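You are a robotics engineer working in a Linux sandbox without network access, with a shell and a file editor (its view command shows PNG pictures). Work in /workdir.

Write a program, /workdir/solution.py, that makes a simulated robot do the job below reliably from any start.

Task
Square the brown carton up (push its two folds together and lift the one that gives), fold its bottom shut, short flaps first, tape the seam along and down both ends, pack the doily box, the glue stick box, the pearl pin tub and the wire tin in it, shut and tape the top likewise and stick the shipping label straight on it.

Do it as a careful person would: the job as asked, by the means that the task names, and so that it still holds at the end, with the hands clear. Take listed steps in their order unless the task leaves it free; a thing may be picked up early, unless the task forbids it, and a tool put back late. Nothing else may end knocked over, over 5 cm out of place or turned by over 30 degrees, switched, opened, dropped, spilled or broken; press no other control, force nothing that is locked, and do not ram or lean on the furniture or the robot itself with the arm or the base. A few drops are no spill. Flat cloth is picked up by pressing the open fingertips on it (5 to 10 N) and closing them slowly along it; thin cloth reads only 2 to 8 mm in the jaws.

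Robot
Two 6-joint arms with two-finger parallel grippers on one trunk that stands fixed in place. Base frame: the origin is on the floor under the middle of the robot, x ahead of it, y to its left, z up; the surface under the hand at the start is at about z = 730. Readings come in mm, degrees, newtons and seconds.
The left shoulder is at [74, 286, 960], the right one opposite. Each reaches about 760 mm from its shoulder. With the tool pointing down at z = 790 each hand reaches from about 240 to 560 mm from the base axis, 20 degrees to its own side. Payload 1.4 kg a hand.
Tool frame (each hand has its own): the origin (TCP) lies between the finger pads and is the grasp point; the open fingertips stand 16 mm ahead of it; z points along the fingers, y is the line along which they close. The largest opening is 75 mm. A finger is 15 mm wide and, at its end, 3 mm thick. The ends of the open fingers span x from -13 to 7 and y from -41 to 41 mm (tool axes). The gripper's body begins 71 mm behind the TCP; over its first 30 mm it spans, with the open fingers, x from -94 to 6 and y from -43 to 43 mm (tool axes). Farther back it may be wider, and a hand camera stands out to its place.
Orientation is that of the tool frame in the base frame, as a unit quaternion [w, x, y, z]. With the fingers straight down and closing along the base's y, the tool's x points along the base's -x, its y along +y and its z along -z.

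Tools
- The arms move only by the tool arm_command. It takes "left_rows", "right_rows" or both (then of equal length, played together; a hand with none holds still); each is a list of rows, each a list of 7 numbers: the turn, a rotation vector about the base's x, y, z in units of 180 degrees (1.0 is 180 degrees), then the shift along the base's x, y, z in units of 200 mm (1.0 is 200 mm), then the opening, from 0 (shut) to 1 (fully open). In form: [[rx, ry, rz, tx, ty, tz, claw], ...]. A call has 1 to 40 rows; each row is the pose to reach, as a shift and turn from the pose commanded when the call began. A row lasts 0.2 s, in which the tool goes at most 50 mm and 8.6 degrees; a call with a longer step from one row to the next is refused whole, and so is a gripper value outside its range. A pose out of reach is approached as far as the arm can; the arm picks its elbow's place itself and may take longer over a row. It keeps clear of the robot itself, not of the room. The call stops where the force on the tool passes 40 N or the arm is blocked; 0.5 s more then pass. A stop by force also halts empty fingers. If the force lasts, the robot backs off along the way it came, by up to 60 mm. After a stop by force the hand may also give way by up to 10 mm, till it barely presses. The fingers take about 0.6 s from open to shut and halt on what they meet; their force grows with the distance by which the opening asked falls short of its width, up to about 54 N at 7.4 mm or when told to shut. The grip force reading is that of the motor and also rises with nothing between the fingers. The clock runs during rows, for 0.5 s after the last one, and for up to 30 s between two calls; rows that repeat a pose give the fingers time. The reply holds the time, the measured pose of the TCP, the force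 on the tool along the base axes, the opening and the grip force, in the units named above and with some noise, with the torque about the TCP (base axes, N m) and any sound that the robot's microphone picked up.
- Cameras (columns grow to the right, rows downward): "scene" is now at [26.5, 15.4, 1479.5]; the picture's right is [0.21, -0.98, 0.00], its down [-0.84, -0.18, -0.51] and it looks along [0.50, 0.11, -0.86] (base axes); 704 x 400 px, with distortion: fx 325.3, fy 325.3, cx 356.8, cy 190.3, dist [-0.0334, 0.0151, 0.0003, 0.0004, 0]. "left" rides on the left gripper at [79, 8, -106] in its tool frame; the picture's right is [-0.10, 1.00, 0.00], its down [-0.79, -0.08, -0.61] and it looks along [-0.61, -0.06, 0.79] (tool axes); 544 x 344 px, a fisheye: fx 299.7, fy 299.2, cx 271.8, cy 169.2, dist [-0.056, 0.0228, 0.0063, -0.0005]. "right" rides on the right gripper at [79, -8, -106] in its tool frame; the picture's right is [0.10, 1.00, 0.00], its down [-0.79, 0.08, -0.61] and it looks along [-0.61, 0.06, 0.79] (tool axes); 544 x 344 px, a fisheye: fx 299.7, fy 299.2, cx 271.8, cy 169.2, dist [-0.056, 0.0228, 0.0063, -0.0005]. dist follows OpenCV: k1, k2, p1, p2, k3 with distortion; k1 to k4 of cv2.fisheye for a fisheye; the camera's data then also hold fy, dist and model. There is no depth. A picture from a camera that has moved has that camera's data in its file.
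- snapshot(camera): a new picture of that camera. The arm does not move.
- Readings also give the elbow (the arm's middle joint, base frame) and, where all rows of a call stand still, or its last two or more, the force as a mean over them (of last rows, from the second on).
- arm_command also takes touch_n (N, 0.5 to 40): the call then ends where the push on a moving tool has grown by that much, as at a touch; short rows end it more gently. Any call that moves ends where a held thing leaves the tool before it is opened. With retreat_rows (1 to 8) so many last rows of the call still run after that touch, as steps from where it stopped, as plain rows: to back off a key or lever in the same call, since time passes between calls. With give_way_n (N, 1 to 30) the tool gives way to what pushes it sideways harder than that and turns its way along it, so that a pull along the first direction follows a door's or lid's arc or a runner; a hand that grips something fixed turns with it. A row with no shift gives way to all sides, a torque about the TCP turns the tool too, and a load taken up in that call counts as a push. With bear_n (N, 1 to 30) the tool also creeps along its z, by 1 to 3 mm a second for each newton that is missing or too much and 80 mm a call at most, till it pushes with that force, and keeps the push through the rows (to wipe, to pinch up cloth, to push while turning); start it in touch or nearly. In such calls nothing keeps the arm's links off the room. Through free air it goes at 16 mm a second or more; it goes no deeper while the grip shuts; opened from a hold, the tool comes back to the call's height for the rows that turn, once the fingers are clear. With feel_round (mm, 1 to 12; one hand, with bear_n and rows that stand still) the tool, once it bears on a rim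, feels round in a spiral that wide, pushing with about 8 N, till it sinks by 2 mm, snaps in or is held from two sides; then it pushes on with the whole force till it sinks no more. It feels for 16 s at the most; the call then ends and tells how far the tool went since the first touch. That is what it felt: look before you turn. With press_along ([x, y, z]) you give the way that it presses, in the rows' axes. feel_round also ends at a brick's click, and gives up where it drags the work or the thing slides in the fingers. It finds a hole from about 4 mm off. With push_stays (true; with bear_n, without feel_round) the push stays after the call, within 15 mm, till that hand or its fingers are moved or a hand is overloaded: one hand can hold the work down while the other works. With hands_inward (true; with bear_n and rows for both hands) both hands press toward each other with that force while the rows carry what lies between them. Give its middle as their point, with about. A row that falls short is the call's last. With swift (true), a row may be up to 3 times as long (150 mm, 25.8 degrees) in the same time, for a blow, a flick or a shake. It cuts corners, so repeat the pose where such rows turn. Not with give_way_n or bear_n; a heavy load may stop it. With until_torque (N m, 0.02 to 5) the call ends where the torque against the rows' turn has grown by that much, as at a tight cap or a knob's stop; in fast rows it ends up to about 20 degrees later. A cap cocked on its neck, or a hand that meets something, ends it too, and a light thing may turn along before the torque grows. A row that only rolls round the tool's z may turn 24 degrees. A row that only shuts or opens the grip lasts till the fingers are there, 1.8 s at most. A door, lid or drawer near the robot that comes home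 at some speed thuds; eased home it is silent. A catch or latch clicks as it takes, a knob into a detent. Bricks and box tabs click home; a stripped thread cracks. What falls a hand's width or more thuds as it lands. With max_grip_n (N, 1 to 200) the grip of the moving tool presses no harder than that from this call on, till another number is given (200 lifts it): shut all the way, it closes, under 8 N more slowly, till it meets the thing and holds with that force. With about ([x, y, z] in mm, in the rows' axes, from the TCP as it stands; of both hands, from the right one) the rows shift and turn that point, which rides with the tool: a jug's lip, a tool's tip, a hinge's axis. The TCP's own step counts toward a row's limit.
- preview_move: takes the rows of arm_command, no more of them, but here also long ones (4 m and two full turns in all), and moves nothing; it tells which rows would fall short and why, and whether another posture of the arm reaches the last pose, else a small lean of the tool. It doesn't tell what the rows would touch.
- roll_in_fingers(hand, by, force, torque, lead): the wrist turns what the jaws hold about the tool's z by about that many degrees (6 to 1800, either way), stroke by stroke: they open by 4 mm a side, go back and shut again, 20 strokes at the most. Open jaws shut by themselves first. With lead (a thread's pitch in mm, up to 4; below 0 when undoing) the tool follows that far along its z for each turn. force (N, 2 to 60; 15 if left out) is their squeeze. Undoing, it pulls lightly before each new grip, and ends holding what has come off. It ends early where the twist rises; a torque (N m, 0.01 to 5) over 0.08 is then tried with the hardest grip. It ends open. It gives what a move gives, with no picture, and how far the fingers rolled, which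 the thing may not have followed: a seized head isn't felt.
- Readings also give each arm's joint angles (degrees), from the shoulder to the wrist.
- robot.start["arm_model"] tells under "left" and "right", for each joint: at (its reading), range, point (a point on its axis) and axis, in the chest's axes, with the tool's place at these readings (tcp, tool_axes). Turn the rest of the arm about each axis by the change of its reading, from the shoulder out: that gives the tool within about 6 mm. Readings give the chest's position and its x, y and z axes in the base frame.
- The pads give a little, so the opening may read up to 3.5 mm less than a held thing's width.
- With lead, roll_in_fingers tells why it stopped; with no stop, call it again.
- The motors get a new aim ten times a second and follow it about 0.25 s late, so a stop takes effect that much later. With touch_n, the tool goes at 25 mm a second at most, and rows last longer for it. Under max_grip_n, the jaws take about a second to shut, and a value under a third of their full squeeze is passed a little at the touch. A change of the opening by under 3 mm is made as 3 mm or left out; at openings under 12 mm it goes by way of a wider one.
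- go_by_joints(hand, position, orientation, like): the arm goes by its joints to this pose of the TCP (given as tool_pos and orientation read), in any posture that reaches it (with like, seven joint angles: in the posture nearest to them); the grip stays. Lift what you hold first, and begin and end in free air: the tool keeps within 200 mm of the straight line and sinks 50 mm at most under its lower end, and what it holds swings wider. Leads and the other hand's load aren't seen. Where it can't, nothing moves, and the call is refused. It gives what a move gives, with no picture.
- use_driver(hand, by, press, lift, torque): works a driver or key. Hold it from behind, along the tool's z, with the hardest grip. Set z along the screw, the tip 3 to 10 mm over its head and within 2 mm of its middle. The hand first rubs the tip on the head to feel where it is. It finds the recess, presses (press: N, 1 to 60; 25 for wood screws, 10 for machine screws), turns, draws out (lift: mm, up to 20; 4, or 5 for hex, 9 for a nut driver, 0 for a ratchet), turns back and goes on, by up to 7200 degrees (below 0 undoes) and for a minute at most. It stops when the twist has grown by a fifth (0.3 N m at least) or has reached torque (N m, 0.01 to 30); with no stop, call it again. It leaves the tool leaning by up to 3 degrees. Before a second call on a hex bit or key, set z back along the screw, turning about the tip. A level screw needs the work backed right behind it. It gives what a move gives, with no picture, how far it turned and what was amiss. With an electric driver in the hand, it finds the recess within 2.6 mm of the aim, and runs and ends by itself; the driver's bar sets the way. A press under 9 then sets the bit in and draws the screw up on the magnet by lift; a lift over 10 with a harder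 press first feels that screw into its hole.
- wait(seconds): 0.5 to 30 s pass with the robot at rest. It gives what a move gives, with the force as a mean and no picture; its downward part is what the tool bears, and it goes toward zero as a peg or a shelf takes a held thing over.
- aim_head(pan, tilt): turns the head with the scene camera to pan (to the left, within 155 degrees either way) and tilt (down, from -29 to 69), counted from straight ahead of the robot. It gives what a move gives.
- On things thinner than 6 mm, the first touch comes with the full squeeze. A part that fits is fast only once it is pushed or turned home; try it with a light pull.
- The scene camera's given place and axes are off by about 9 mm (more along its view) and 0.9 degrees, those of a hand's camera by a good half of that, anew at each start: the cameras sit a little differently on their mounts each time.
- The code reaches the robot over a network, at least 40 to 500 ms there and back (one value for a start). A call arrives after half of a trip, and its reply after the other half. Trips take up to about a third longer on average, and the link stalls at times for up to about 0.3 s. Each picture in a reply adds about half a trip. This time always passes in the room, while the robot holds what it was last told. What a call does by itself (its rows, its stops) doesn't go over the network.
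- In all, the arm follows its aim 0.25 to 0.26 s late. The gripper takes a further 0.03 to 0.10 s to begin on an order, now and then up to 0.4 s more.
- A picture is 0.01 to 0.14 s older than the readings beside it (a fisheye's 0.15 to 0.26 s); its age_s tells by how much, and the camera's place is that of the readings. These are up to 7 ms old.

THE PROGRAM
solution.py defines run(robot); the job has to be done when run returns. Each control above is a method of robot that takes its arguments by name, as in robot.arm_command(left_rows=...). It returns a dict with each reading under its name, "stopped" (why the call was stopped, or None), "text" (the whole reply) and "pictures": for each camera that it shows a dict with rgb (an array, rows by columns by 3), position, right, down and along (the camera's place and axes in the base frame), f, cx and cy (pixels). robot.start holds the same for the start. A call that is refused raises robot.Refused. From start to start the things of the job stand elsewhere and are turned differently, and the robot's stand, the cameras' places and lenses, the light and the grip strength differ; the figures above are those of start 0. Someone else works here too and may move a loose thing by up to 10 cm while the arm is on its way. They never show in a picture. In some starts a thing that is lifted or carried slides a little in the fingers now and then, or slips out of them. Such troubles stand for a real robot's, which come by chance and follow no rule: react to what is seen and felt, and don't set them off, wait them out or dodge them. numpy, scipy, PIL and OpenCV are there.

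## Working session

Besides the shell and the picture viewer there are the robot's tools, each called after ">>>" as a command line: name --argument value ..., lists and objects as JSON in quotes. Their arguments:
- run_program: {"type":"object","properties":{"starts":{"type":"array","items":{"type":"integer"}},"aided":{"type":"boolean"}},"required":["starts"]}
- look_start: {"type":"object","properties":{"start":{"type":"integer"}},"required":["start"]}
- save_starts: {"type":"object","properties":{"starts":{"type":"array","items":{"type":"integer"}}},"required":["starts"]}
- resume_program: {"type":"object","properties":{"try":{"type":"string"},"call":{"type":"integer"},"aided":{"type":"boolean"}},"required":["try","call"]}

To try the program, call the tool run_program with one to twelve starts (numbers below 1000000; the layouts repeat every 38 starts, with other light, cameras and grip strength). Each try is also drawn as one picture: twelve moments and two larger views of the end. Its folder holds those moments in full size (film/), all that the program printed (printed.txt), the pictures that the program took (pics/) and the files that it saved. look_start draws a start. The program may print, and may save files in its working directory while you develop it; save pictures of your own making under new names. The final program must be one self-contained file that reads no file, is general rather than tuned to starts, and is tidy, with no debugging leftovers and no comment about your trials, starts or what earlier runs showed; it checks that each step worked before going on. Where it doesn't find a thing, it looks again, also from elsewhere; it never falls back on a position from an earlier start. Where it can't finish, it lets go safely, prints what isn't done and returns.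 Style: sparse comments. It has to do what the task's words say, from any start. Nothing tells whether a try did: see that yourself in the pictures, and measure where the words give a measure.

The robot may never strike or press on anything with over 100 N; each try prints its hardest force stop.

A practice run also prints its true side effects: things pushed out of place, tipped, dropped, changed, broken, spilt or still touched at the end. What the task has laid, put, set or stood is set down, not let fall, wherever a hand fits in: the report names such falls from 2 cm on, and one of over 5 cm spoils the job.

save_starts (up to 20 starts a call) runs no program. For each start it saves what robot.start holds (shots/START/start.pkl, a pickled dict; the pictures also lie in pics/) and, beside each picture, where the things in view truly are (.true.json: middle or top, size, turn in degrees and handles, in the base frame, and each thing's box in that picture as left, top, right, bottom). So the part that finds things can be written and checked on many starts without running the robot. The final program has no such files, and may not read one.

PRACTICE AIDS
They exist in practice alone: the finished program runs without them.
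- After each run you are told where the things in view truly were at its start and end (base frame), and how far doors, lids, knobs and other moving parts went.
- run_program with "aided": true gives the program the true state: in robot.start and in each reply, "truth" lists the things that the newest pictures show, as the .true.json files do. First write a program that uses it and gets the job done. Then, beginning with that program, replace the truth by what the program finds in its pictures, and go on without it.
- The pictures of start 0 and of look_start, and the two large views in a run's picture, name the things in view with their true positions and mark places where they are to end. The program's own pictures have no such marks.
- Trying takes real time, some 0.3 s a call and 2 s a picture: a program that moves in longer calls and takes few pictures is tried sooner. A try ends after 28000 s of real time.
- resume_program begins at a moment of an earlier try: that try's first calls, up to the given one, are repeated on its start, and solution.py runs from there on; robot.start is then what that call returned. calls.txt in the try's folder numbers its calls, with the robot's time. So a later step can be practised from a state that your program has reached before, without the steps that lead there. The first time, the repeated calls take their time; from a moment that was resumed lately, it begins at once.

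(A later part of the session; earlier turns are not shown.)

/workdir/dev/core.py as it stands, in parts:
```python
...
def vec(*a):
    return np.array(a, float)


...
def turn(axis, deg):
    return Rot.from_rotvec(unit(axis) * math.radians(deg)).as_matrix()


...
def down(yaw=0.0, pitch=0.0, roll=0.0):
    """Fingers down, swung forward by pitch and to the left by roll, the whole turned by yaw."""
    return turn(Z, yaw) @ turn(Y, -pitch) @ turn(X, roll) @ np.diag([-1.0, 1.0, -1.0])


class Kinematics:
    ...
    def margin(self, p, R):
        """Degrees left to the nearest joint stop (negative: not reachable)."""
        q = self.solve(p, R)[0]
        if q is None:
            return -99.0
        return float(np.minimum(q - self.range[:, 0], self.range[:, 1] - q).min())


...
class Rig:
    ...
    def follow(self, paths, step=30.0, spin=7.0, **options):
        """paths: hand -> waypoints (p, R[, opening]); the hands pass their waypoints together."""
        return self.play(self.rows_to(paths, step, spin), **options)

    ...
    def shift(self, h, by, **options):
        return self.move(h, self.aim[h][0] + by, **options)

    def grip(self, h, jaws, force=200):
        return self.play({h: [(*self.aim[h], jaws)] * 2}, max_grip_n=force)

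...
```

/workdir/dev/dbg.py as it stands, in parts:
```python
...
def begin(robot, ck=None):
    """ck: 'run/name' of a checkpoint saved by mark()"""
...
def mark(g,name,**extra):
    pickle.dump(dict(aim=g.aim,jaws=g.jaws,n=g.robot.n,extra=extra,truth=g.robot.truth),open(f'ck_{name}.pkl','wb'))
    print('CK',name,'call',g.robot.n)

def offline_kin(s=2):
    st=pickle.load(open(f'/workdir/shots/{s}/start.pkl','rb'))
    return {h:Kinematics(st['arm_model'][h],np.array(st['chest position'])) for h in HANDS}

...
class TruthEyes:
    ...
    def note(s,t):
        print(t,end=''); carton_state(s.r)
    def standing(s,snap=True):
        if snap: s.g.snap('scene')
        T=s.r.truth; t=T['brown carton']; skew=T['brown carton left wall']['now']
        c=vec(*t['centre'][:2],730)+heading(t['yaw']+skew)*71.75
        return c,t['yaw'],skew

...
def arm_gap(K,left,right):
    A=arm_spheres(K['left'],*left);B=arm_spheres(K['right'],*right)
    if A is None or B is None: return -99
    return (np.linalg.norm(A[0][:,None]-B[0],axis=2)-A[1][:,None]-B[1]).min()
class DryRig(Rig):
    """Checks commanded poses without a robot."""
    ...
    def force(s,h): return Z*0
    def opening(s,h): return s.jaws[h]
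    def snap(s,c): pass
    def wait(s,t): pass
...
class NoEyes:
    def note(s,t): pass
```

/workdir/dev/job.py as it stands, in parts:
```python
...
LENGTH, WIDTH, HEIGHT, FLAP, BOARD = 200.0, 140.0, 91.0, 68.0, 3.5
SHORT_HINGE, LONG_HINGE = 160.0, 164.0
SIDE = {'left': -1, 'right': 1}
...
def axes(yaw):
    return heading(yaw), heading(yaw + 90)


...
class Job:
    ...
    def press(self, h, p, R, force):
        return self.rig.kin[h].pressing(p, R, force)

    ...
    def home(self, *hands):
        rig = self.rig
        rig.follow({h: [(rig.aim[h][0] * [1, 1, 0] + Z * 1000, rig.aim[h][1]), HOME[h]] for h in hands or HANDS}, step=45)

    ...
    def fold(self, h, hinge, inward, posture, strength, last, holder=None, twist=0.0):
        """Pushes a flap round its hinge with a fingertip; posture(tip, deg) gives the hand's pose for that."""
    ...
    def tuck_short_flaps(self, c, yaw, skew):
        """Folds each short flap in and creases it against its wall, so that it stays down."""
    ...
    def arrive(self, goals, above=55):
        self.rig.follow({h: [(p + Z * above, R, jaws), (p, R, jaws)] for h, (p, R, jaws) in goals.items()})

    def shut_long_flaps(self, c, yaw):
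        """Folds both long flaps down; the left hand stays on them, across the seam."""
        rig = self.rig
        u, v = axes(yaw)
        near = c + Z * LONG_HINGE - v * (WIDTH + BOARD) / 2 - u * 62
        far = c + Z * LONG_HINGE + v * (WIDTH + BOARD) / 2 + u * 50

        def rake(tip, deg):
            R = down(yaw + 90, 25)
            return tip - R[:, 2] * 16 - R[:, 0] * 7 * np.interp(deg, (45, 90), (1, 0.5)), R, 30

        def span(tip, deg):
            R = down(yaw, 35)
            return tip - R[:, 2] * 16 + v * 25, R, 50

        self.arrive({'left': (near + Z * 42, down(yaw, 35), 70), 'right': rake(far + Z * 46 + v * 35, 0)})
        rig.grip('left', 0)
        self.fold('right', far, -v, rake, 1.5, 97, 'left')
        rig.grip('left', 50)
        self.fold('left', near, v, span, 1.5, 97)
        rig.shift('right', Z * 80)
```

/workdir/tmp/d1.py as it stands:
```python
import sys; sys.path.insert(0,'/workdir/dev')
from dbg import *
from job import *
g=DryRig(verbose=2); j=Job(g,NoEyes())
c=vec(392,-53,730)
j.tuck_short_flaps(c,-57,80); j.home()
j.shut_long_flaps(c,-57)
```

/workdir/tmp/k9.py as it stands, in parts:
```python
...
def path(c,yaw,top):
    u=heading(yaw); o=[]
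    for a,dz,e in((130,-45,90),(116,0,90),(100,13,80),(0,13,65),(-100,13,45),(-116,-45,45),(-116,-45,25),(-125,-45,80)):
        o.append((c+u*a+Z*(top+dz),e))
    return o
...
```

View /workdir/start0/pics/000_scene.png

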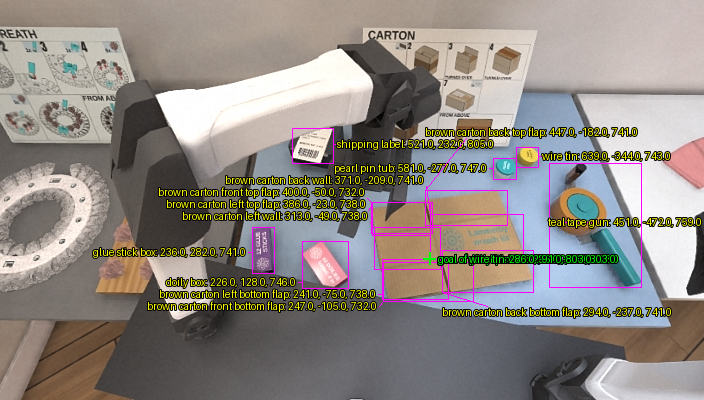

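```bash
cd /workdir; python3 tmp/d1.py; cat dev/montage.py; python3 -c "
import json
d=json.load(open('shots/2/pics/000_scene.true.json'))
for t in d['things']: print(t)
"
```

```text
   arrive:162 < tuck_short_flaps:147 {'l': 17, 'r': 26} gap 148 plate 95
   tuck_short_flaps:149 < <module>:6 {'r': 46} gap 148 plate 148
   fold:129 < tuck_short_flaps:155 {'l': 28, 'r': 43} gap 98 plate 96
   fold:129 < tuck_short_flaps:155 {'l': 31, 'r': 43} gap 107 plate 110
   fold:129 < tuck_short_flaps:155 {'l': 32, 'r': 43} gap 97 plate 84
   tuck_short_flaps:156 < <module>:6 {'l': 37} gap 84 plate 62
   tuck_short_flaps:152 < <module>:6 {'r': 44} gap 86 plate 158
   tuck_short_flaps:153 < <module>:6 {'r': 31} gap 82 plate 169
   arrive:162 < tuck_short_flaps:154 {'r': 24} gap 102 plate 190
   fold:129 < tuck_short_flaps:155 {'r': 37, 'l': 36} gap 77 plate 62
   fold:129 < tuck_short_flaps:155 {'r': 36, 'l': 36} gap 87 plate 64
   fold:129 < tuck_short_flaps:155 {'r': 40, 'l': 37} gap 88 plate 62
   tuck_short_flaps:156 < <module>:6 {'r': 54} gap 81 plate 149
   tuck_short_flaps:158 < <module>:6 {'l': 14, 'r': 30} gap 72 plate 62
   home:32 < <module>:6 {'l': 14, 'r': 25} gap 72 plate 129
   arrive:162 < shut_long_flaps:179 {'l': 25, 'r': -99} gap -99 plate 90
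   shut_long_flaps:180 < <module>:7 {'l': 61} gap 44 plate 109
   fold:129 < shut_long_flaps:181 {'r': 27, 'l': 61} gap 46 plate 109
   fold:129 < shut_long_flaps:181 {'r': 22, 'l': 61} gap 45 plate 111
   fold:129 < shut_long_flaps:181 {'r': 30, 'l': 61} gap 32 plate 109
   shut_long_flaps:182 < <module>:7 {'l': 61} gap 32 plate 98
   fold:129 < shut_long_flaps:183 {'l': 56} gap 32 plate 102
   fold:129 < shut_long_flaps:183 {'l': 56} gap 32 plate 116
   fold:129 < shut_long_flaps:183 {'l': 58} gap 34 plate 89
   shut_long_flaps:184 < <module>:7 {'r': 30} gap 43 plate 155
#!/usr/bin/env python3
"""montage.py run_dir [names...] [-s scale] [-c cols] [-o out] [-r x0,y0,x1,y1]"""
import sys,glob,os,cv2,numpy as np,argparse
ap=argparse.ArgumentParser(); ap.add_argument('run'); ap.add_argument('names',nargs='*')
ap.add_argument('-s',type=float,default=1); ap.add_argument('-c',type=int,default=2); ap.add_argument('-o',default='/workdir/tmp/a.png'); ap.add_argument('-r',default=None)
a=ap.parse_args()
run=sorted(glob.glob(f'/workdir/runs/{a.run}*'))[-1] if a.run!='last' else sorted(glob.glob('/workdir/runs/*'),key=os.path.getmtime)[-1]
fs=[]
for n in a.names or ['*']:
    fs+=sorted(glob.glob(f'{run}/pics/*{n}*.png'.replace('**','*').replace('**','*')) if not n.startswith('/') else glob.glob(run+n))
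fs=[f for f in fs if not os.path.basename(f).startswith('000') or '000' in a.names]
ims=[]
for f in fs:
    im=cv2.imread(f)
    if a.r and im.shape[1]!=544:
        x0,y0,x1,y1=map(int,a.r.split(',')); im=im[y0:y1,x0:x1]
    im=cv2.resize(im,None,fx=a.s,fy=a.s,interpolation=cv2.INTER_CUBIC if a.s>1 else cv2.INTER_AREA)
    cv2.putText(im,os.path.basename(f)[:-4],(3,14),0,0.5,(0,0,255),1); ims.append(im)
H=max(i.shape[0] for i in ims); W=max(i.shape[1] for i in ims)
rows=(len(ims)+a.c-1)//a.c
m=np.zeros((rows*H,a.c*W,3),np.uint8)
for k,i in enumerate(ims): m[k//a.c*H:k//a.c*H+i.shape[0],k%a.c*W:k%a.c*W+i.shape[1]]=i
cv2.imwrite(a.o,m); print(run,len(ims),m.shape)
{'name': 'brown carton', 'centre': [386.0, 0.0, 732.0], 'size': [200.0, 91.0, 4.0], 'yaw': -88.0, 'tilt': 0, 'foot_top_z': [730.0, 733.0]}
{'name': 'doily box', 'centre': [496.0, 194.0, 746.0], 'size': [105.0, 54.0, 32.0], 'yaw': -64.0, 'tilt': 0, 'foot_top_z': [730.0, 762.0], 'box': [272, 176, 320, 211]}
{'name': 'brown carton inside', 'top': [347.0, -1.0, 803.0], 'size': [188.0, 128.0], 'yaw': -88.0}
{'name': 'glue stick box', 'centre': [346.0, 247.0, 741.0], 'size': [108.0, 40.0, 22.0], 'yaw': -36.0, 'tilt': 0, 'foot_top_z': [730.0, 752.0], 'box': [235, 224, 284, 270]}
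{'name': 'pearl pin tub', 'centre': [630.0, -142.0, 747.0], 'size': [52.0, 52.0, 35.0], 'yaw': 127.0, 'tilt': 0, 'foot_top_z': [730.0, 765.0], 'box': [420, 151, 441, 173]}
{'name': 'wire tin', 'centre': [788.0, -315.0, 743.0], 'size': [51.0, 51.0, 26.0], 'yaw': 159.0, 'tilt': 0, 'foot_top_z': [730.0, 756.0], 'box': [479, 117, 499, 136]}
{'name': 'shipping label', 'centre': [539.0, 330.0, 805.0], 'size': [76.0, 114.0, 0.0], 'yaw': -91.0, 'tilt': 0, 'foot_top_z': [804.0, 806.0], 'box': [219, 140, 263, 181]}
{'name': 'doily ruffle', 'centre': [202.0, 558.0, 769.0], 'size': [51.0, 50.0, 63.0], 'yaw': -16.0, 'tilt': 0, 'foot_top_z': [738.0, 801.0], 'box': [73, 272, 101, 297]}
{'name': 'doily ruffle', 'centre': [285.0, 574.0, 769.0], 'size': [51.0, 50.0, 63.0], 'yaw': 31.0, 'tilt': 0, 'foot_top_z': [738.0, 801.0], 'box': [86, 236, 114, 257]}
{'name': 'doily ruffle', 'centre': [186.0, 643.0, 769.0], 'size': [51.0, 50.0, 63.0], 'yaw': -157.0, 'tilt': 0, 'foot_top_z': [738.0, 801.0], 'box': [44, 276, 59, 290]}
{'name': 'doily ruffle', 'centre': [268.0, 659.0, 769.0], 'size': [51.0, 50.0, 63.0], 'yaw': -110.0, 'tilt': 0, 'foot_top_z': [738.0, 801.0], 'box': [45, 238, 73, 260]}
{'name': 'ribbon bow', 'centre': [390.0, 595.0, 762.0], 'size': [66.0, 79.0, 47.0], 'yaw': 101.0, 'tilt': 0, 'foot_top_z': [739.0, 786.0], 'box': [97, 191, 134, 226]}
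{'name': 'teal tape gun', 'centre': [497.0, -400.0, 759.0], 'size': [307.0, 125.0, 58.0], 'yaw': 16.0, 'tilt': 0, 'foot_top_z': [730.0, 788.0], 'handles': [[412.0, -442.0, 759.0]], 'box': [503, 155, 582, 275]}
{'name': 'pick board', 'centre': [277.0, 617.0, 743.0], 'size': [172.0, 252.0, 26.0], 'yaw': -79.0, 'tilt': 0, 'foot_top_z': [730.0, 756.0], 'box': [43, 203, 147, 314]}
{'name': 'doily ruffle', 'centre': [351.0, 675.0, 769.0], 'size': [51.0, 50.0, 63.0], 'yaw': -63.0, 'tilt': 0, 'foot_top_z': [738.0, 801.0], 'box': [60, 211, 82, 225]}
{'name': 'brown carton right bottom flap', 'centre': [315.0, -173.0, 734.0], 'handles': [[287.0, -151.0, 733.0]], 'moves': 'turns', 'axis': [-0.03, 1.0, -0.03], 'pivot': [350.0, -171.0, 734.0], 'now': -0.0, 'shut_open': [90.0, 0.0]}
```

```bash
cd /workdir; python3 - <<'E'
import re
s=open('dev/job.py').read()
s=s.replace("""            R = down(yaw + 90, 25)
            return tip - R[:, 2] * 16 - R[:, 0] * 7""","""            R = down(yaw + 90, np.interp(deg, (-20, -5), (55, 25)))
            return tip - R[:, 2] * 16 - R[:, 0] * 7""")
s=s.replace("""        self.arrive({'left': (near + Z * 42, down(yaw, 35), 70), 'right': rake(far + Z * 46 + v * 35, 0)})
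""","""        self.arrive({'left': (near + Z * 42, down(yaw, 35), 70), 'right': rake(far + Z * 85 + v * 30, -20)}, 40)
        rig.follow({'right': [rake(far + Z * 55 + v * 30, -5)]})
""")
open('dev/job.py','w').write(s)
E
python3 tmp/d1.py | tail -11
cat > solution.py <<'E'
import sys; sys.path.insert(0,'/workdir/dev')
from dbg import *
from job import *
def run(robot):
    robot,g,ex=begin(robot,'030/stood'); robot.quiet=2; robot.strict=True
    e=TruthEyes(g); j=Job(g,e)
    try:
        j.home()
        c,yaw,skew=e.standing(); e.note((c,yaw,skew))
        j.tuck_short_flaps(c,yaw,skew); j.home()
        g.snap('scene'); e.note('rest'); mark(g,'shorts')
    except Halt: g.snap('scene')
E
```

```text
   arrive:162 < shut_long_flaps:179 {'l': 26, 'r': 27} gap 28 plate 90
   shut_long_flaps:180 < <module>:7 {'r': 24} gap 34 plate 199
   shut_long_flaps:181 < <module>:7 {'l': 61} gap 47 plate 109
   fold:129 < shut_long_flaps:182 {'r': 27, 'l': 61} gap 46 plate 109
   fold:129 < shut_long_flaps:182 {'r': 22, 'l': 61} gap 45 plate 111
   fold:129 < shut_long_flaps:182 {'r': 30, 'l': 61} gap 32 plate 109
   shut_long_flaps:183 < <module>:7 {'l': 61} gap 32 plate 98
   fold:129 < shut_long_flaps:184 {'l': 56} gap 32 plate 102
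   fold:129 < shut_long_flaps:184 {'l': 56} gap 32 plate 116
   fold:129 < shut_long_flaps:184 {'l': 58} gap 34 plate 89
   shut_long_flaps:185 < <module>:7 {'r': 30} gap 43 plate 155
```

>>> resume_program --try "runs/030_start2" --call 34 --aided true

```text
start 2: the program ran to its end; ended at 103 s after 28 calls; force stops 0; side effects: none; picture: runs/043_start2/film.png
truly, at the start (base frame, mm): brown carton middle [386.0, 0.0, 732.0], turned -88.0 degrees; doily box middle [496.0, 194.0, 746.0], turned -64.0 degrees; brown carton inside top [347.0, -1.0, 803.0], turned -88.0 degrees; glue stick box middle [346.0, 247.0, 741.0], turned -36.0 degrees; pearl pin tub middle [630.0, -142.0, 747.0], turned 127.0 degrees; wire tin middle [788.0, -315.0, 743.0], turned 159.0 degrees; shipping label middle [539.0, 330.0, 805.0], turned -91.0 degrees; doily ruffle middle [202.0, 558.0, 769.0], turned -16.0 degrees; doily ruffle middle [285.0, 574.0, 769.0], turned 31.0 degrees; doily ruffle middle [186.0, 643.0, 769.0], turned -157.0 degrees; doily ruffle middle [268.0, 659.0, 769.0], turned -110.0 degrees; ribbon bow middle [390.0, 595.0, 762.0], turned 101.0 degrees; teal tape gun middle [497.0, -400.0, 759.0], turned 16.0 degrees; pick board middle [277.0, 617.0, 743.0], turned -79.0 degrees; doily ruffle middle [351.0, 675.0, 769.0], turned -63.0 degrees; brown carton right bottom flap middle [315.0, -173.0, 734.0], turned to -0.0 degrees (shut 90.0, open 0.0)
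truly, at the end (base frame, mm): brown carton middle [346.0, -111.0, 846.0], turned -52.0 degrees; doily box middle [496.0, 194.0, 746.0], turned -64.0 degrees; brown carton inside top [403.0, -67.0, 886.0], turned -52.0 degrees; glue stick box middle [346.0, 247.0, 741.0], turned -36.0 degrees; pearl pin tub middle [630.0, -142.0, 747.0], turned 127.0 degrees; wire tin middle [788.0, -315.0, 743.0], turned 159.0 degrees; shipping label middle [539.0, 330.0, 805.0], turned -91.0 degrees; doily ruffle middle [285.0, 574.0, 769.0], turned 31.0 degrees; doily ruffle middle [202.0, 558.0, 769.0], turned -16.0 degrees; brown carton front bottom flap middle [346.0, -111.0, 928.0], turned to 0.1 degrees (shut 90.0, open 0.0); ribbon bow middle [390.0, 595.0, 762.0], turned 101.0 degrees; teal tape gun middle [497.0, -400.0, 759.0], turned 16.0 degrees; brown carton right bottom flap middle [447.0, -121.0, 896.0], turned to 77.8 degrees (shut 90.0, open 0.0); brown carton right wall middle [467.0, -150.0, 846.0], turned to 87.2 degrees (shut 90.0, open 0.0); doily ruffle middle [268.0, 659.0, 769.0], turned -110.0 degrees; pick board middle [277.0, 617.0, 743.0], turned -79.0 degrees
truly, parts that move: brown carton right bottom flap turns from 90 (shut) to 0 (open) degrees: -0 at the start, -3.2 to 146.4 on the way, 77.8 at the end; brown carton right wall turns from 90 (shut) to 0 (open) degrees: 81.7 at the start, 79.4 to 88.8 on the way, 87.2 at the end; brown carton back wall turns from 90 (shut) to 0 (open) degrees: 98.3 at the start, 91.2 to 100.6 on the way, 92.8 at the end; brown carton right top flap turns from 90 (shut) to 0 (open) degrees: -0 at the start, -0 to -0 on the way, -0 at the end; brown carton back bottom flap turns from 90 (shut) to 0 (open) degrees: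 0 at the start, -2.4 to 0 on the way, -1.4 at the end; brown carton back top flap turns from 90 (shut) to 0 (open) degrees: 0 at the start, 0 to 0 on the way, 0 at the end; brown carton left wall turns from 90 (shut) to 0 (open) degrees: 81.7 at the start, 79.4 to 88.8 on the way, 87.2 at the end; brown carton left bottom flap turns from 90 (shut) to 0 (open) degrees: 0 at the start, 0 to 157.9 on the way, 95.2 at the end
(array([392.3, -53.5, 730. ]), -57.0, 79.5)   T c[326, -81, 846] y-57 t90 lw=80
(28, array([5.8, 4.7, 0.1]), -1, array([-3.5,  5.8, -0.4]), array([-0.1, -3.9,  0.5]))   T c[332, -99, 849] y-54 t90 lbf=25 lw=89
(45, array([7.3, 1.3, 1.2]), 2, array([-3.2,  4.1,  1.8]), array([ 0.6, -1.5,  0.9]))   T c[332, -99, 848] y-54 t90 lbf=39 lw=89 rbf=-2
(110, array([ 2.1,  6.7, -0.7]), -2, array([ 0.5, -1.4,  3.4]), array([2.3, 0.2, 2.7]))   T c[333, -100, 846] y-54 t90 lbf=95 lw=89 rbf=-3
('pinched', 44.3)   T c[333, -100, 846] y-54 t90 lbf=128 lw=89 rbf=-3
  #48 arm_  R [ 436.6 -150.2  981.8] F[ 0.8 -0.5 -0.4] o39.5 g0.0  stopped in row 2 (left hand): the held thing left the tool; the commanded pose is now the measured one 
(28, array([-3.9, -0.6, -0.8]), 2, array([-4.7,  6.2, -0.3]), array([ 4.4, -2.9,  1.4]))   T c[335, -99, 848] y-52 t90 lbf=157 lw=87 rbf=26
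  #53 arm_  L [321.   19.6 865.9] F[-0.3 -0.2  0.5] o17.7 g1.8 R [ 442.6 -154.   945.4] F[ 1.9 -0.9  2.2] o70.1 g0.0  stopped in row 2 (left hand): the held thing left the tool; the commanded pose is now the measured one 
(45, array([-4.1, -2.2,  4.4]), 2, array([-3. ,  4. , -1.4]), array([ 2.4, -3.1,  5. ]))   T c[335, -96, 846] y-52 t90 bbf=-2 lbf=157 lw=85 rbf=50
(110, array([-4.1,  2.4,  4.6]), 6, array([-0.4, -0.4,  1.3]), array([1.2, 1.6, 4. ]))   T c[337, -96, 846] y-53 t90 lbf=157 lw=87 rbf=121
('pinched', 36.5)   T c[341, -101, 847] y-53 t90 lbf=157 lw=87 rbf=146
rest   T c[346, -111, 846] y-52 t90 lbf=95 lw=87 rbf=78
CK shorts call 62
```

```bash
cd /workdir; python3 dev/montage.py 043 scene -s 1.6 -c 3 -r 290,100,560,300
```

```text
/workdir/runs/043_start2 11 (1280, 1296, 3)
```

View /workdir/tmp/a.png

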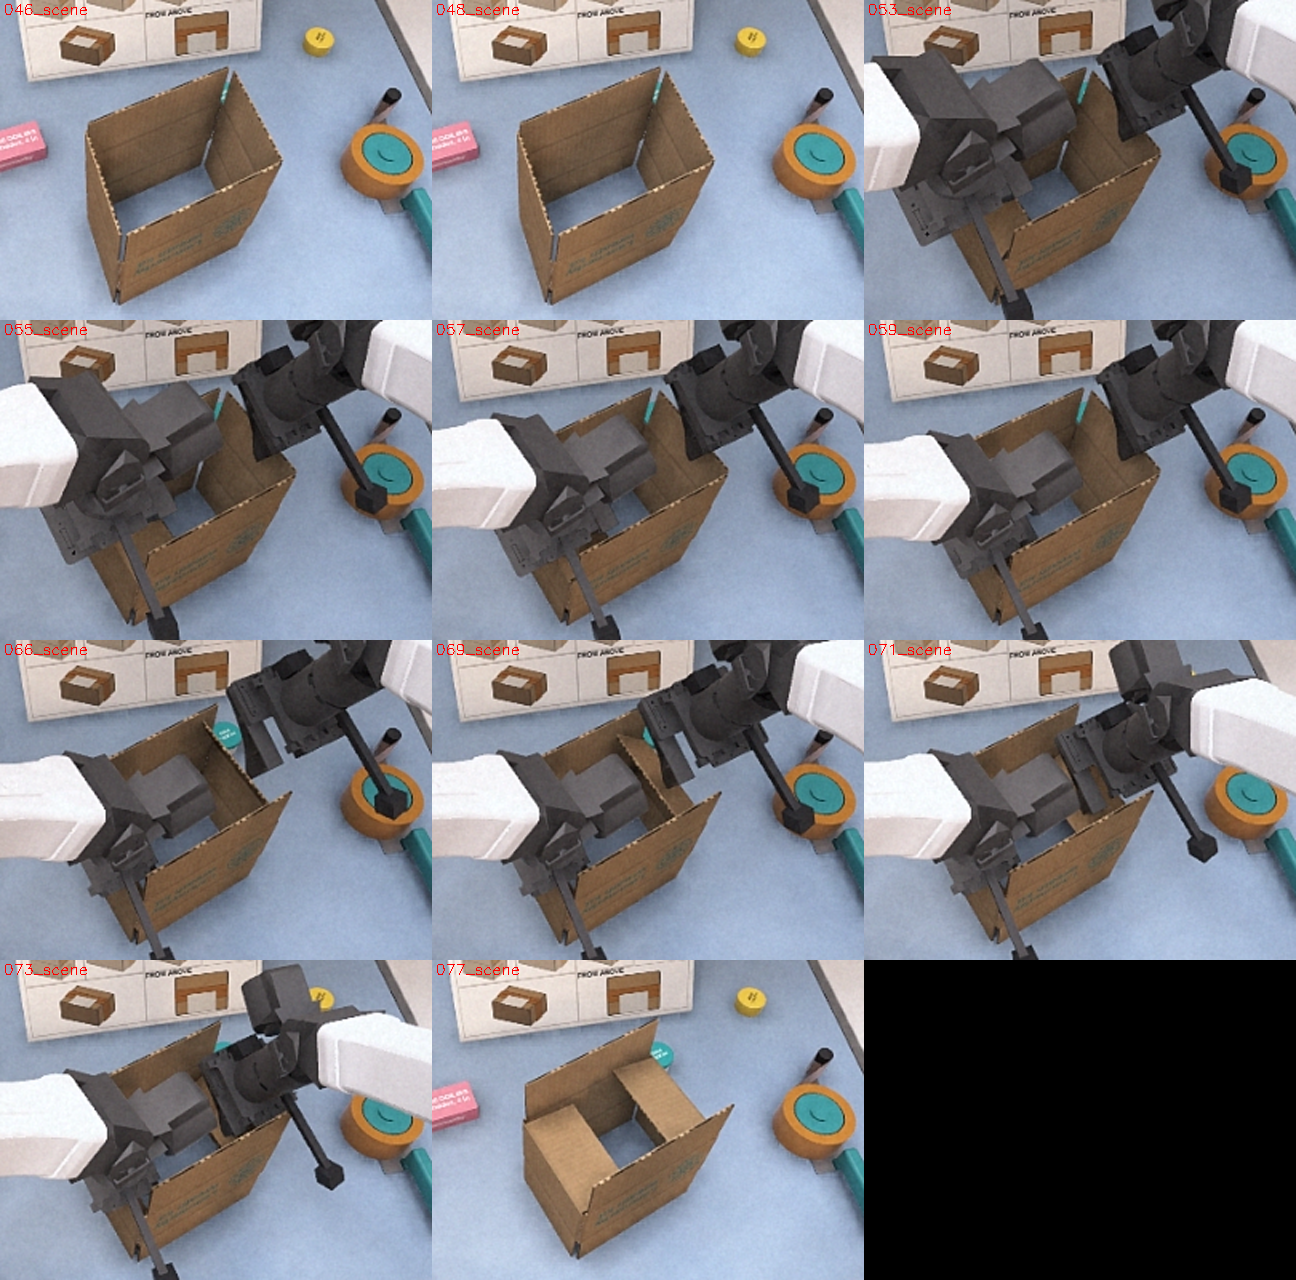

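```bash
cd /workdir; cat > solution.py <<'E'
import sys; sys.path.insert(0,'/workdir/dev')
from dbg import *
from job import *
def run(robot):
    robot,g,ex=begin(robot,'043/shorts'); robot.quiet=2; robot.strict=True
    e=TruthEyes(g); j=Job(g,e)
    try:
        c,yaw,skew=e.standing(); e.note((c,yaw,skew))
        h='right'; s=1; u,v=axes(yaw); R=down(yaw+90,25,s*6)
        P=c+Z*160+u*s*101.75-v*10
        def at(a,z,jaws): return P-u*s*(a-jaws/2)+Z*z-R[:,2]*16,R,jaws
        g.follow({h:[at(48,90,70),at(48,30,70)]})
        g.follow({h:[at(48,0,70),at(42,-20,60),at(38,-38,44),at(38,-38,44)]},step=8,max_grip_n=15); g.wait(1); g.snap('scene'); e.note(('down',g.opening(h),g.force(h)))
        g.wait(30); g.wait(30); g.snap('scene'); e.note(('held',g.opening(h),g.force(h)))
        g.follow({h:[at(42,-25,60),at(48,-10,66),at(48,25,66)]},step=5); g.shift(h,Z*70)
        j.home(h); g.snap('scene'); e.note('rest'); g.wait(20); g.snap('scene'); e.note('rest20'); mark(g,'shorts')
        c,yaw,skew=e.standing()
        j.shut_long_flaps(c,yaw); j.home('right')
        g.snap('scene'); e.note('long'); mark(g,'long')
    except Halt: g.snap('scene')
E
```

```text
(no output)
```

>>> resume_program --try "runs/043_start2" --call 62 --aided true

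```text
start 2: the program ran to its end; ended at 225 s after 34 calls; force stops 0; side effects: kit carton left bottom is still touched; kit carton front bottom is still touched; picture: runs/044_start2/film.png
truly, at the start (base frame, mm): brown carton middle [386.0, 0.0, 732.0], turned -88.0 degrees; doily box middle [496.0, 194.0, 746.0], turned -64.0 degrees; brown carton inside top [347.0, -1.0, 803.0], turned -88.0 degrees; glue stick box middle [346.0, 247.0, 741.0], turned -36.0 degrees; pearl pin tub middle [630.0, -142.0, 747.0], turned 127.0 degrees; wire tin middle [788.0, -315.0, 743.0], turned 159.0 degrees; shipping label middle [539.0, 330.0, 805.0], turned -91.0 degrees; doily ruffle middle [202.0, 558.0, 769.0], turned -16.0 degrees; doily ruffle middle [285.0, 574.0, 769.0], turned 31.0 degrees; doily ruffle middle [186.0, 643.0, 769.0], turned -157.0 degrees; doily ruffle middle [268.0, 659.0, 769.0], turned -110.0 degrees; ribbon bow middle [390.0, 595.0, 762.0], turned 101.0 degrees; teal tape gun middle [497.0, -400.0, 759.0], turned 16.0 degrees; pick board middle [277.0, 617.0, 743.0], turned -79.0 degrees; doily ruffle middle [351.0, 675.0, 769.0], turned -63.0 degrees; brown carton right bottom flap middle [315.0, -173.0, 734.0], turned to -0.0 degrees (shut 90.0, open 0.0)
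truly, at the end (base frame, mm): brown carton middle [350.0, -111.0, 846.0], turned -82.0 degrees; doily box middle [496.0, 194.0, 746.0], turned -64.0 degrees; glue stick box middle [346.0, 247.0, 741.0], turned -36.0 degrees; pearl pin tub middle [630.0, -142.0, 747.0], turned 127.0 degrees; wire tin middle [788.0, -315.0, 743.0], turned 159.0 degrees; shipping label middle [539.0, 330.0, 805.0], turned -91.0 degrees; brown carton left bottom flap middle [412.0, -36.0, 885.0], turned to 94.8 degrees (shut 90.0, open 0.0); brown carton front bottom flap middle [352.0, -110.0, 928.0], turned to 3.1 degrees (shut 90.0, open 0.0); brown carton left wall middle [408.0, -1.0, 846.0], turned to 89.1 degrees (shut 90.0, open 0.0); brown carton back bottom flap middle [485.0, -94.0, 927.0], turned to 13.1 degrees (shut 90.0, open 0.0); brown carton right bottom flap middle [431.0, -168.0, 894.0], turned to 80.3 degrees (shut 90.0, open 0.0); brown carton left top flap middle [408.0, -1.0, 769.0], turned to 0.0 degrees (shut 90.0, open 0.0); brown carton front top flap middle [349.0, -111.0, 765.0], turned to -1.9 degrees (shut 90.0, open 0.0); brown carton back wall middle [493.0, -93.0, 846.0], turned to 90.9 degrees (shut 90.0, open 0.0); brown carton right wall middle [435.0, -203.0, 846.0], turned to 89.1 degrees (shut 90.0, open 0.0); brown carton back top flap middle [491.0, -94.0, 765.0], turned to 2.6 degrees (shut 90.0, open 0.0)
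truly, parts that move: brown carton right bottom flap turns from 90 (shut) to 0 (open) degrees: -0 at the start, -3.2 to 146.4 on the way, 80.3 at the end; brown carton front bottom flap turns from 90 (shut) to 0 (open) degrees: 0.1 at the start, 0.1 to 11.7 on the way, 3.1 at the end; brown carton right wall turns from 90 (shut) to 0 (open) degrees: 79.5 at the start, 79.4 to 92.3 on the way, 89.1 at the end; brown carton left bottom flap turns from 90 (shut) to 0 (open) degrees: 0 at the start, 0 to 157.9 on the way, 94.8 at the end; brown carton left wall turns from 90 (shut) to 0 (open) degrees: 79.5 at the start, 79.4 to 92.3 on the way, 89.1 at the end; brown carton back bottom flap turns from 90 (shut) to 0 (open) degrees: -0.8 at the start, -2.4 to 32.1 on the way, 13.1 at the end; brown carton back wall turns from 90 (shut) to 0 (open) degrees: 100.5 at the start, 87.7 to 100.6 on the way, 90.9 at the end; brown carton right top flap turns from 90 (shut) to 0 (open) degrees: -0 at the start, -0 to -0 on the way, -0 at the end
(array([404.6, -69.6, 730. ]), -52.0, 87.2)   T c[346, -111, 846] y-52 t90 lbf=95 lw=87 rbf=78
('down', 43.9, array([1.4, 0.3, 3.8]))   T c[354, -123, 846] y-50 t90 lbf=95 lw=87 rbf=139
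('held', 43.9, array([-0.4, -0.4,  2.4]))   T c[354, -123, 846] y-50 t90 lbf=95 lw=87 rbf=139
rest   T c[358, -133, 846] y-50 t90 lbf=95 lw=87 rbf=80
rest20   T c[358, -133, 846] y-50 t90 lbf=95 lw=87 rbf=80
CK shorts call 76
(28, array([7.2, 6.6, 9.8]), -10, array([-2.2, -4.7,  0.4]), array([3.9, 4.9, 2.9]))   T c[344, -143, 847] y-52 t89 bbf=18 fbf=2 lbf=95 lw=90 rbf=81
(45, array([-3.2, -3. ,  8. ]), -5, array([-4.7,  1.1, -2.3]), array([5.4, 3.4, 4.9]))   T c[343, -145, 847] y-52 t90 bbf=20 lbf=95 lw=90 rbf=81
(97, array([-21.8, -16.1,  -2.1]), 22, array([-1.1, -1.2, -4.4]), array([ 3.8,  4.1, 13.3]))   T c[333, -151, 847] y-52 t90 bbf=30 btf=-5 fbf=4 lbf=95 lw=91 rbf=82
(28, array([ 10.3, -16.4,  12. ]), -3, array([-6.1, -1.1,  2.5]), array([ 5.6, -2. ,  1.3]))   T c[312, -111, 846] y-84 t90 bbf=28 fbf=10 lbf=95 lw=91 rbf=81
(45, array([18.5, -7.6,  8.5]), 7, array([-6.2, -0.7,  6.4]), array([ 5.4, -0.4,  2.9]))   T c[313, -111, 846] y-84 t90 bbf=28 fbf=12 lbf=95 lw=91 rbf=81
(97, array([27.3,  4.1,  2. ]), 30, array([-8.4,  1.7, 17.8]), array([5.7, 1.2, 0.8]))   T c[320, -110, 846] y-86 t90 bbf=32 btf=2 fbf=9 ftf=-4 lbf=95 lw=92 rbf=82
long   T c[350, -111, 846] y-82 t90 bbf=13 btf=3 fbf=3 ftf=-2 lbf=95 lw=89 rbf=80
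CK long call 96
```

```bash
cd /workdir; cat > tmp/k12.py <<'E'
import sys; sys.path.insert(0,'/workdir/dev')
from dbg import *
from job import *
K=offline_kin(2)
def go(c,yaw,hz,off,pitch,lu,lp):
    u,v=axes(yaw); far=c+Z*hz+v*71.75+u*55
    L=(c+Z*(hz+45)-v*71.75+u*lu,down(yaw,lp),3)
    m=[];gp=[]
    for (tv,tz,J,rho) in ((25,95,75,30),(20,38,75,30),(-32,32,40,30),(-45,22,30,20),(-50,0,0,0)):
        R=turn(u,rho)@down(yaw+off,pitch)
        s=np.sign(np.dot(R[:,1],v))
        p=far+v*tv+Z*tz-R[:,2]*16-s*R[:,1]*J/2
        m.append(round(K['right'].margin(p,R))); gp.append(round(arm_gap(K,L,(p,R,J))))
    return m,gp,round(K['left'].margin(*L[:2]))
for c,yaw in((vec(400,-50,730),-58),(vec(380,-70,730),-58),(vec(380,-50,730),-75)):
  for hz in (161.5,96):
    print(c,yaw,hz)
    for off,pitch in((180,25),(180,40),(155,25),(155,40),(0,-20),(0,-35),(25,-20),(0,0)):
        print('  ',off,pitch,go(c,yaw,hz,off,pitch,-50,40))
E
python3 tmp/k12.py
```

```text
[400. -50. 730.] -58 161.5
   180 25 ([19, 19, 18, 18, 9], [28, 42, 28, 30, 44], 65)
   180 40 ([9, 9, 7, 7, 2], [46, 62, 53, 49, 64], 65)
   155 25 ([50, 50, 48, 48, 26], [20, 36, 17, 16, 50], 65)
   155 40 ([43, 43, 42, 43, 33], [20, 41, 34, 31, 57], 65)
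   0 -20 ([40, 45, 47, 40, 10], [59, 35, 26, 32, 55], 65)
   0 -35 ([30, 42, 44, 31, 3], [92, 74, 66, 69, 88], 65)
   25 -20 ([17, 31, 37, 23, -99], [69, 50, 36, 36, -99], 65)
   0 0 ([36, 36, 37, 38, 14], [28, 9, -7, -10, 36], 65)
[400. -50. 730.] -58 96
   180 25 ([19, 19, 18, 18, 19], [28, 42, 28, 30, 44], 56)
   180 40 ([9, 9, 7, 7, 11], [46, 62, 53, 49, 64], 56)
   155 25 ([50, 50, 48, 48, 39], [20, 36, 17, 16, 50], 56)
   155 40 ([43, 43, 42, 43, 43], [20, 41, 34, 31, 57], 56)
   0 -20 ([45, 45, 47, 47, 22], [59, 35, 26, 32, 55], 56)
   0 -35 ([43, 45, 44, 43, 15], [92, 74, 66, 69, 88], 56)
   25 -20 ([32, 44, 50, 36, 0], [69, 50, 36, 36, 50], 56)
   0 0 ([36, 36, 37, 38, 27], [28, 9, -7, -10, 36], 56)
[380. -70. 730.] -58 161.5
   180 25 ([18, 18, 16, 16, 13], [28, 42, 28, 30, 44], 66)
   180 40 ([7, 6, 4, 4, 5], [46, 62, 53, 49, 64], 66)
   155 25 ([49, 49, 47, 46, 29], [20, 36, 17, 16, 50], 66)
   155 40 ([42, 42, 40, 40, 34], [20, 41, 34, 31, 57], 66)
   0 -20 ([41, 47, 49, 41, 14], [59, 35, 26, 32, 55], 66)
   0 -35 ([31, 43, 44, 32, 7], [92, 74, 66, 69, 88], 66)
   25 -20 ([21, 34, 38, 26, -5], [69, 50, 36, 36, 50], 66)
   0 0 ([38, 38, 39, 39, 18], [28, 9, -7, -10, 36], 66)
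[380. -70. 730.] -58 96
   180 25 ([18, 18, 16, 16, 18], [28, 42, 28, 30, 44], 57)
   180 40 ([7, 6, 4, 4, 8], [46, 62, 53, 49, 64], 57)
   155 25 ([49, 49, 44, 46, 42], [20, 36, 17, 16, 50], 57)
   155 40 ([42, 42, 40, 40, 40], [20, 41, 34, 31, 57], 57)
   0 -20 ([47, 47, 49, 50, 26], [59, 35, 26, 32, 55], 57)
   0 -35 ([44, 44, 44, 44, 19], [92, 74, 66, 69, 88], 57)
   25 -20 ([36, 47, 52, 39, 9], [69, 50, 36, 36, 50], 57)
   0 0 ([38, 38, 39, 39, 31], [28, 9, -7, -10, 36], 57)
[380. -50. 730.] -75 161.5
   180 25 ([38, 38, 39, 40, 26], [28, 42, 28, 30, 44], 60)
   180 40 ([32, 32, 32, 32, 28], [46, 62, 53, 49, 64], 60)
   155 25 ([66, 55, 47, 55, 40], [20, 36, 17, 16, 50], 60)
   155 40 ([55, 46, 37, 45, 54], [20, 41, 34, 31, 57], 60)
   0 -20 ([28, 28, 28, 28, 27], [58, 35, 26, 32, 55], 60)
   0 -35 ([34, 34, 35, 35, 29], [92, 74, 66, 69, 88], 60)
   25 -20 ([35, 47, 50, 38, 11], [69, 50, 36, 36, 50], 60)
   0 0 ([20, 19, 18, 18, 19], [28, 9, -7, -10, 36], 60)
[380. -50. 730.] -75 96
   180 25 ([38, 38, 39, 40, 39], [28, 42, 28, 30, 44], 51)
   180 40 ([32, 32, 32, 32, 32], [46, 62, 53, 49, 64], 51)
   155 25 ([56, 48, 39, 47, 54], [20, 36, 17, 16, 50], 51)
   155 40 ([46, 40, 31, 37, 54], [20, 41, 34, 31, 57], 51)
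   0 -20 ([28, 28, 28, 28, 28], [58, 35, 26, 32, 55], 51)
   0 -35 ([34, 34, 35, 35, 34], [92, 74, 66, 69, 88], 51)
   25 -20 ([49, 55, 54, 51, 23], [69, 50, 36, 36, 50], 51)
   0 0 ([20, 19, 18, 18, 19], [28, 9, -7, -10, 36], 51)
```

```bash
cd /workdir; python3 - <<'E'
s=open('dev/job.py').read()
i=s.index('    def shut_long_flaps')
s=s[:i]+'''    def shut_long_flaps(self, c, yaw, level=LONG_HINGE):
        """Folds both long flaps down; the left hand stays on them, across the seam."""
        rig = self.rig
        u, v = axes(yaw)
        near = c + Z * level - v * (WIDTH + BOARD) / 2 - u * 45
        far = c + Z * level + v * (WIDTH + BOARD) / 2 + u * 52

        def straddle(inward, up, lean, jaws, force=0 * Z):
            """Places the outer fingertip; the inner one keeps the short flap down meanwhile."""
            R = turn(u, lean) @ down(yaw, -20)
            p = far - v * inward + Z * up - R[:, 2] * 16 - R[:, 1] * jaws / 2
            return *self.press('right', p, R, force), jaws

        def span(tip, deg):
            R = down(yaw, 40)
            return tip - R[:, 2] * 16 + v * 25, R, 50

        rig.follow({'left': [(near + Z * z, down(yaw, 40), 70) for z in (105, 75, 45)],
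                    'right': [straddle(-5, 135, 35, 65), straddle(-15, 90, 35, 65), straddle(-45, 45, 35, 65)]})
        rig.grip('left', 0)
        held = rig.aim['left']
        plan = [(-45, 30, 35, 0, 0), (-25, 30, 35, 4, 0), (0, 30, 35, 6, 2), (27, 30, 35, 6, 5), (42, 22, 25, 3, 6), (50, 0, 15, 0, 8)]
        for k in plan:
            rig.follow({'right': [straddle(k[0], k[1], k[2], 65, -v * k[3] - Z * k[4])], 'left': [self.press('left', *held, v * k[3])]}, step=10)
            rig.snap('scene'); self.eyes.note((k, rig.force('left'), rig.force('right')))
        rig.follow({'right': [straddle(35, 35, 15, 65), straddle(20, 75, 20, 65), straddle(25, 75, 20, 0), straddle(30, 50, 20, 0),
                              straddle(42, 22, 20, 0, -Z * 5), straddle(45, 0, 20, 0, -Z * 10), straddle(45, 0, 20, 0, -Z * 18)]}, step=14)
        rig.snap('scene'); self.eyes.note(('pressed', rig.force('left'), rig.force('right')))
        rig.grip('left', 50)
        self.fold('left', near, v, span, 1.4, 97)
        rig.shift('right', Z * 80)
'''
s=s.replace("SHORT_HINGE, LONG_HINGE = 160.0, 164.0","SHORT_HINGE, LONG_HINGE = 158.0, 162.0")
open('dev/job.py','w').write(s)
E
cat > tmp/d1.py <<'E'
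import sys; sys.path.insert(0,'/workdir/dev')
from dbg import *
from job import *
g=DryRig(verbose=2); j=Job(g,NoEyes())
c=vec(405,-70,730)
j.shut_long_flaps(c,-52)
E
python3 tmp/d1.py
cat > solution.py <<'E'
import sys; sys.path.insert(0,'/workdir/dev')
from dbg import *
from job import *
def run(robot):
    robot,g,ex=begin(robot,'043/shorts'); robot.quiet=2; robot.strict=True
    e=TruthEyes(g); j=Job(g,e)
    try:
        c,yaw,skew=e.standing(); e.note((c,yaw,skew))
        j.shut_long_flaps(c,yaw); j.home('right')
        g.snap('scene'); e.note('long'); mark(g,'long')
    except Halt: g.snap('scene')
E
```

```text
   shut_long_flaps:181 < <module>:6 {'l': 26, 'r': 20} gap 23 plate 103
   shut_long_flaps:183 < <module>:6 {'l': 66} gap 37 plate 103
   shut_long_flaps:187 < <module>:6 {'r': 51, 'l': 66} gap 37 plate 103
   shut_long_flaps:187 < <module>:6 {'r': 52, 'l': 66} gap 25 plate 102
   shut_long_flaps:187 < <module>:6 {'r': 52, 'l': 66} gap 14 plate 102
   shut_long_flaps:187 < <module>:6 {'r': 53, 'l': 66} gap 13 plate 102
   shut_long_flaps:187 < <module>:6 {'r': 41, 'l': 66} gap 13 plate 102
   shut_long_flaps:187 < <module>:6 {'r': 33, 'l': 66} gap 15 plate 103
   shut_long_flaps:189 < <module>:6 {'r': 17} gap 17 plate 198
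   shut_long_flaps:192 < <module>:6 {'l': 66} gap 20 plate 103
   fold:129 < shut_long_flaps:193 {'l': 63} gap 25 plate 108
   fold:129 < shut_long_flaps:193 {'l': 63} gap 38 plate 106
   fold:129 < shut_long_flaps:193 {'l': 64} gap 33 plate 93
   shut_long_flaps:194 < <module>:6 {'r': 18} gap 55 plate 212
```

>>> resume_program --try "runs/043_start2" --call 62 --aided true

```text
start 2: the program ran to its end; ended at 135 s after 28 calls; force stops 0; side effects: none; picture: runs/045_start2/film.png
truly, at the start (base frame, mm): brown carton middle [386.0, 0.0, 732.0], turned -88.0 degrees; doily box middle [496.0, 194.0, 746.0], turned -64.0 degrees; brown carton inside top [347.0, -1.0, 803.0], turned -88.0 degrees; glue stick box middle [346.0, 247.0, 741.0], turned -36.0 degrees; pearl pin tub middle [630.0, -142.0, 747.0], turned 127.0 degrees; wire tin middle [788.0, -315.0, 743.0], turned 159.0 degrees; shipping label middle [539.0, 330.0, 805.0], turned -91.0 degrees; doily ruffle middle [202.0, 558.0, 769.0], turned -16.0 degrees; doily ruffle middle [285.0, 574.0, 769.0], turned 31.0 degrees; doily ruffle middle [186.0, 643.0, 769.0], turned -157.0 degrees; doily ruffle middle [268.0, 659.0, 769.0], turned -110.0 degrees; ribbon bow middle [390.0, 595.0, 762.0], turned 101.0 degrees; teal tape gun middle [497.0, -400.0, 759.0], turned 16.0 degrees; pick board middle [277.0, 617.0, 743.0], turned -79.0 degrees; doily ruffle middle [351.0, 675.0, 769.0], turned -63.0 degrees; brown carton right bottom flap middle [315.0, -173.0, 734.0], turned to -0.0 degrees (shut 90.0, open 0.0)
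truly, at the end (base frame, mm): brown carton middle [357.0, -384.0, 846.0], turned 47.0 degrees; doily box middle [496.0, 194.0, 746.0], turned -64.0 degrees; brown carton inside top [305.0, -335.0, 886.0], turned 47.0 degrees; glue stick box middle [346.0, 247.0, 741.0], turned -36.0 degrees; pearl pin tub middle [630.0, -142.0, 747.0], turned 127.0 degrees; wire tin middle [788.0, -315.0, 743.0], turned 159.0 degrees; shipping label middle [539.0, 330.0, 805.0], turned -91.0 degrees; brown carton front bottom flap middle [338.0, -367.0, 917.0], turned to 45.3 degrees (shut 90.0, open 0.0); brown carton left bottom flap middle [262.0, -382.0, 885.0], turned to 94.4 degrees (shut 90.0, open 0.0); brown carton back bottom flap middle [258.0, -282.0, 928.0], turned to 3.1 degrees (shut 90.0, open 0.0); brown carton left wall middle [237.0, -406.0, 846.0], turned to 87.5 degrees (shut 90.0, open 0.0); brown carton right bottom flap middle [351.0, -283.0, 892.0], turned to 83.9 degrees (shut 90.0, open 0.0); brown carton back wall middle [257.0, -281.0, 846.0], turned to 92.5 degrees (shut 90.0, open 0.0); brown carton right wall middle [377.0, -259.0, 846.0], turned to 87.5 degrees (shut 90.0, open 0.0); brown carton left top flap middle [237.0, -406.0, 769.0], turned to 0.0 degrees (shut 90.0, open 0.0); brown carton front top flap middle [356.0, -384.0, 765.0], turned to 1.2 degrees (shut 90.0, open 0.0)
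truly, parts that move: brown carton right bottom flap turns from 90 (shut) to 0 (open) degrees: -0 at the start, -0 to 119.3 on the way, 83.9 at the end; brown carton front bottom flap turns from 90 (shut) to 0 (open) degrees: 0.1 at the start, 0.1 to 86.2 on the way, 45.3 at the end; brown carton right wall turns from 90 (shut) to 0 (open) degrees: 87.2 at the start, 87.2 to 92.6 on the way, 87.5 at the end; brown carton back bottom flap turns from 90 (shut) to 0 (open) degrees: -1.4 at the start, -13.9 to 16 on the way, 3.1 at the end; brown carton back wall turns from 90 (shut) to 0 (open) degrees: 92.8 at the start, 87.4 to 92.8 on the way, 92.5 at the end; brown carton left bottom flap turns from 90 (shut) to 0 (open) degrees: 95.1 at the start, 94.4 to 95.1 on the way, 94.4 at the end; brown carton left wall turns from 90 (shut) to 0 (open) degrees: 87.2 at the start, 87.2 to 92.6 on the way, 87.5 at the end; brown carton back top flap turns from 90 (shut) to 0 (open) degrees: 1.3 at the start, -3.3 to 18.1 on the way, 6.7 at the end
(array([404.6, -69.6, 730. ]), -52.0, 87.2)   T c[346, -111, 846] y-52 t90 lbf=95 lw=87 rbf=78
((-45, 30, 35, 0, 0), array([-0.1,  1.8,  0.1]), array([-2.6, -1. ,  4.3]))   T c[345, -119, 847] y-50 t90 lbf=95 lw=90 rbf=102
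((-25, 30, 35, 4, 0), array([-0.8, -4.3,  0.3]), array([5.3, 2.8, 2.4]))   T c[336, -125, 847] y-53 t90 lbf=95 lw=93 rbf=109
((0, 30, 35, 6, 2), array([-4.1, -3.9,  0.2]), array([6.8, 5.3, 1.7]))   T c[324, -131, 847] y-56 t90 fbf=3 lbf=95 lw=93 rbf=112
((27, 30, 35, 6, 5), array([-6. , -3.5, -0.4]), array([6.9, 5. , 2.5]))   T c[311, -139, 847] y-59 t90 btf=-2 fbf=5 lbf=95 lw=93 rbf=113
((42, 22, 25, 3, 6), array([-6.6, -3.2,  1.5]), array([3.4, 4.8, 0.2]))   T c[301, -147, 851] y-61 t91 bbf=-5 btf=-2 fbf=6 lbf=95 lw=93 rbf=112
((50, 0, 15, 0, 8), array([-3. , -4.3,  2.1]), array([2.4, 3.4, 9.2]))   T c[300, -148, 851] y-61 t92 bbf=-14 btf=-3 fbf=6 lbf=95 lw=93 rbf=119
('pressed', array([ 1.4, -1.6, -1. ]), array([-0.8, -0.7, 24.7]))   T c[332, -130, 849] y-53 t91 bbf=11 btf=5 lbf=95 lw=87 rbf=97
(28, array([-1.4, -0.4,  2.3]), -1, array([-4.4, -3.1,  1.9]), array([ 1.6,  4.5, 16.8]))   T c[349, -129, 848] y-52 t91 bbf=15 btf=17 fbf=13 lbf=95 lw=90 rbf=100
(45, array([ 5.5,  6.5, -0.9]), 7, array([-4.9, -2. ,  5.7]), array([ 0.9,  5.8, 15.9]))   T c[350, -128, 848] y-52 t91 bbf=16 btf=18 fbf=16 lbf=95 lw=90 rbf=100
(97, array([ 2. ,  9.4, -1.8]), 14, array([-2.7, -0.9,  9.1]), array([ 1.1,  7.2, 16.9]))   T c[346, -134, 847] y-48 t91 bbf=16 btf=18 fbf=80 lbf=95 lw=88 rbf=100
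  #88 arm_  R [ 364.9 -280.7  993.8] F[ 0.1 -0.1 -0.2] o0.0 g26.2  stopped in row 7 (right hand): the held thing left the tool; the commanded pose is now the measured one 
long   T c[357, -384, 846] y47 t90 bbf=3 btf=7 fbf=45 lbf=94 lw=88 rbf=84
CK long call 90
```

```bash
cd /workdir; python3 dev/montage.py 045 scene -s 1.5 -c 3 -r 290,100,560,300
```

```text
/workdir/runs/045_start2 13 (1500, 1215, 3)
```

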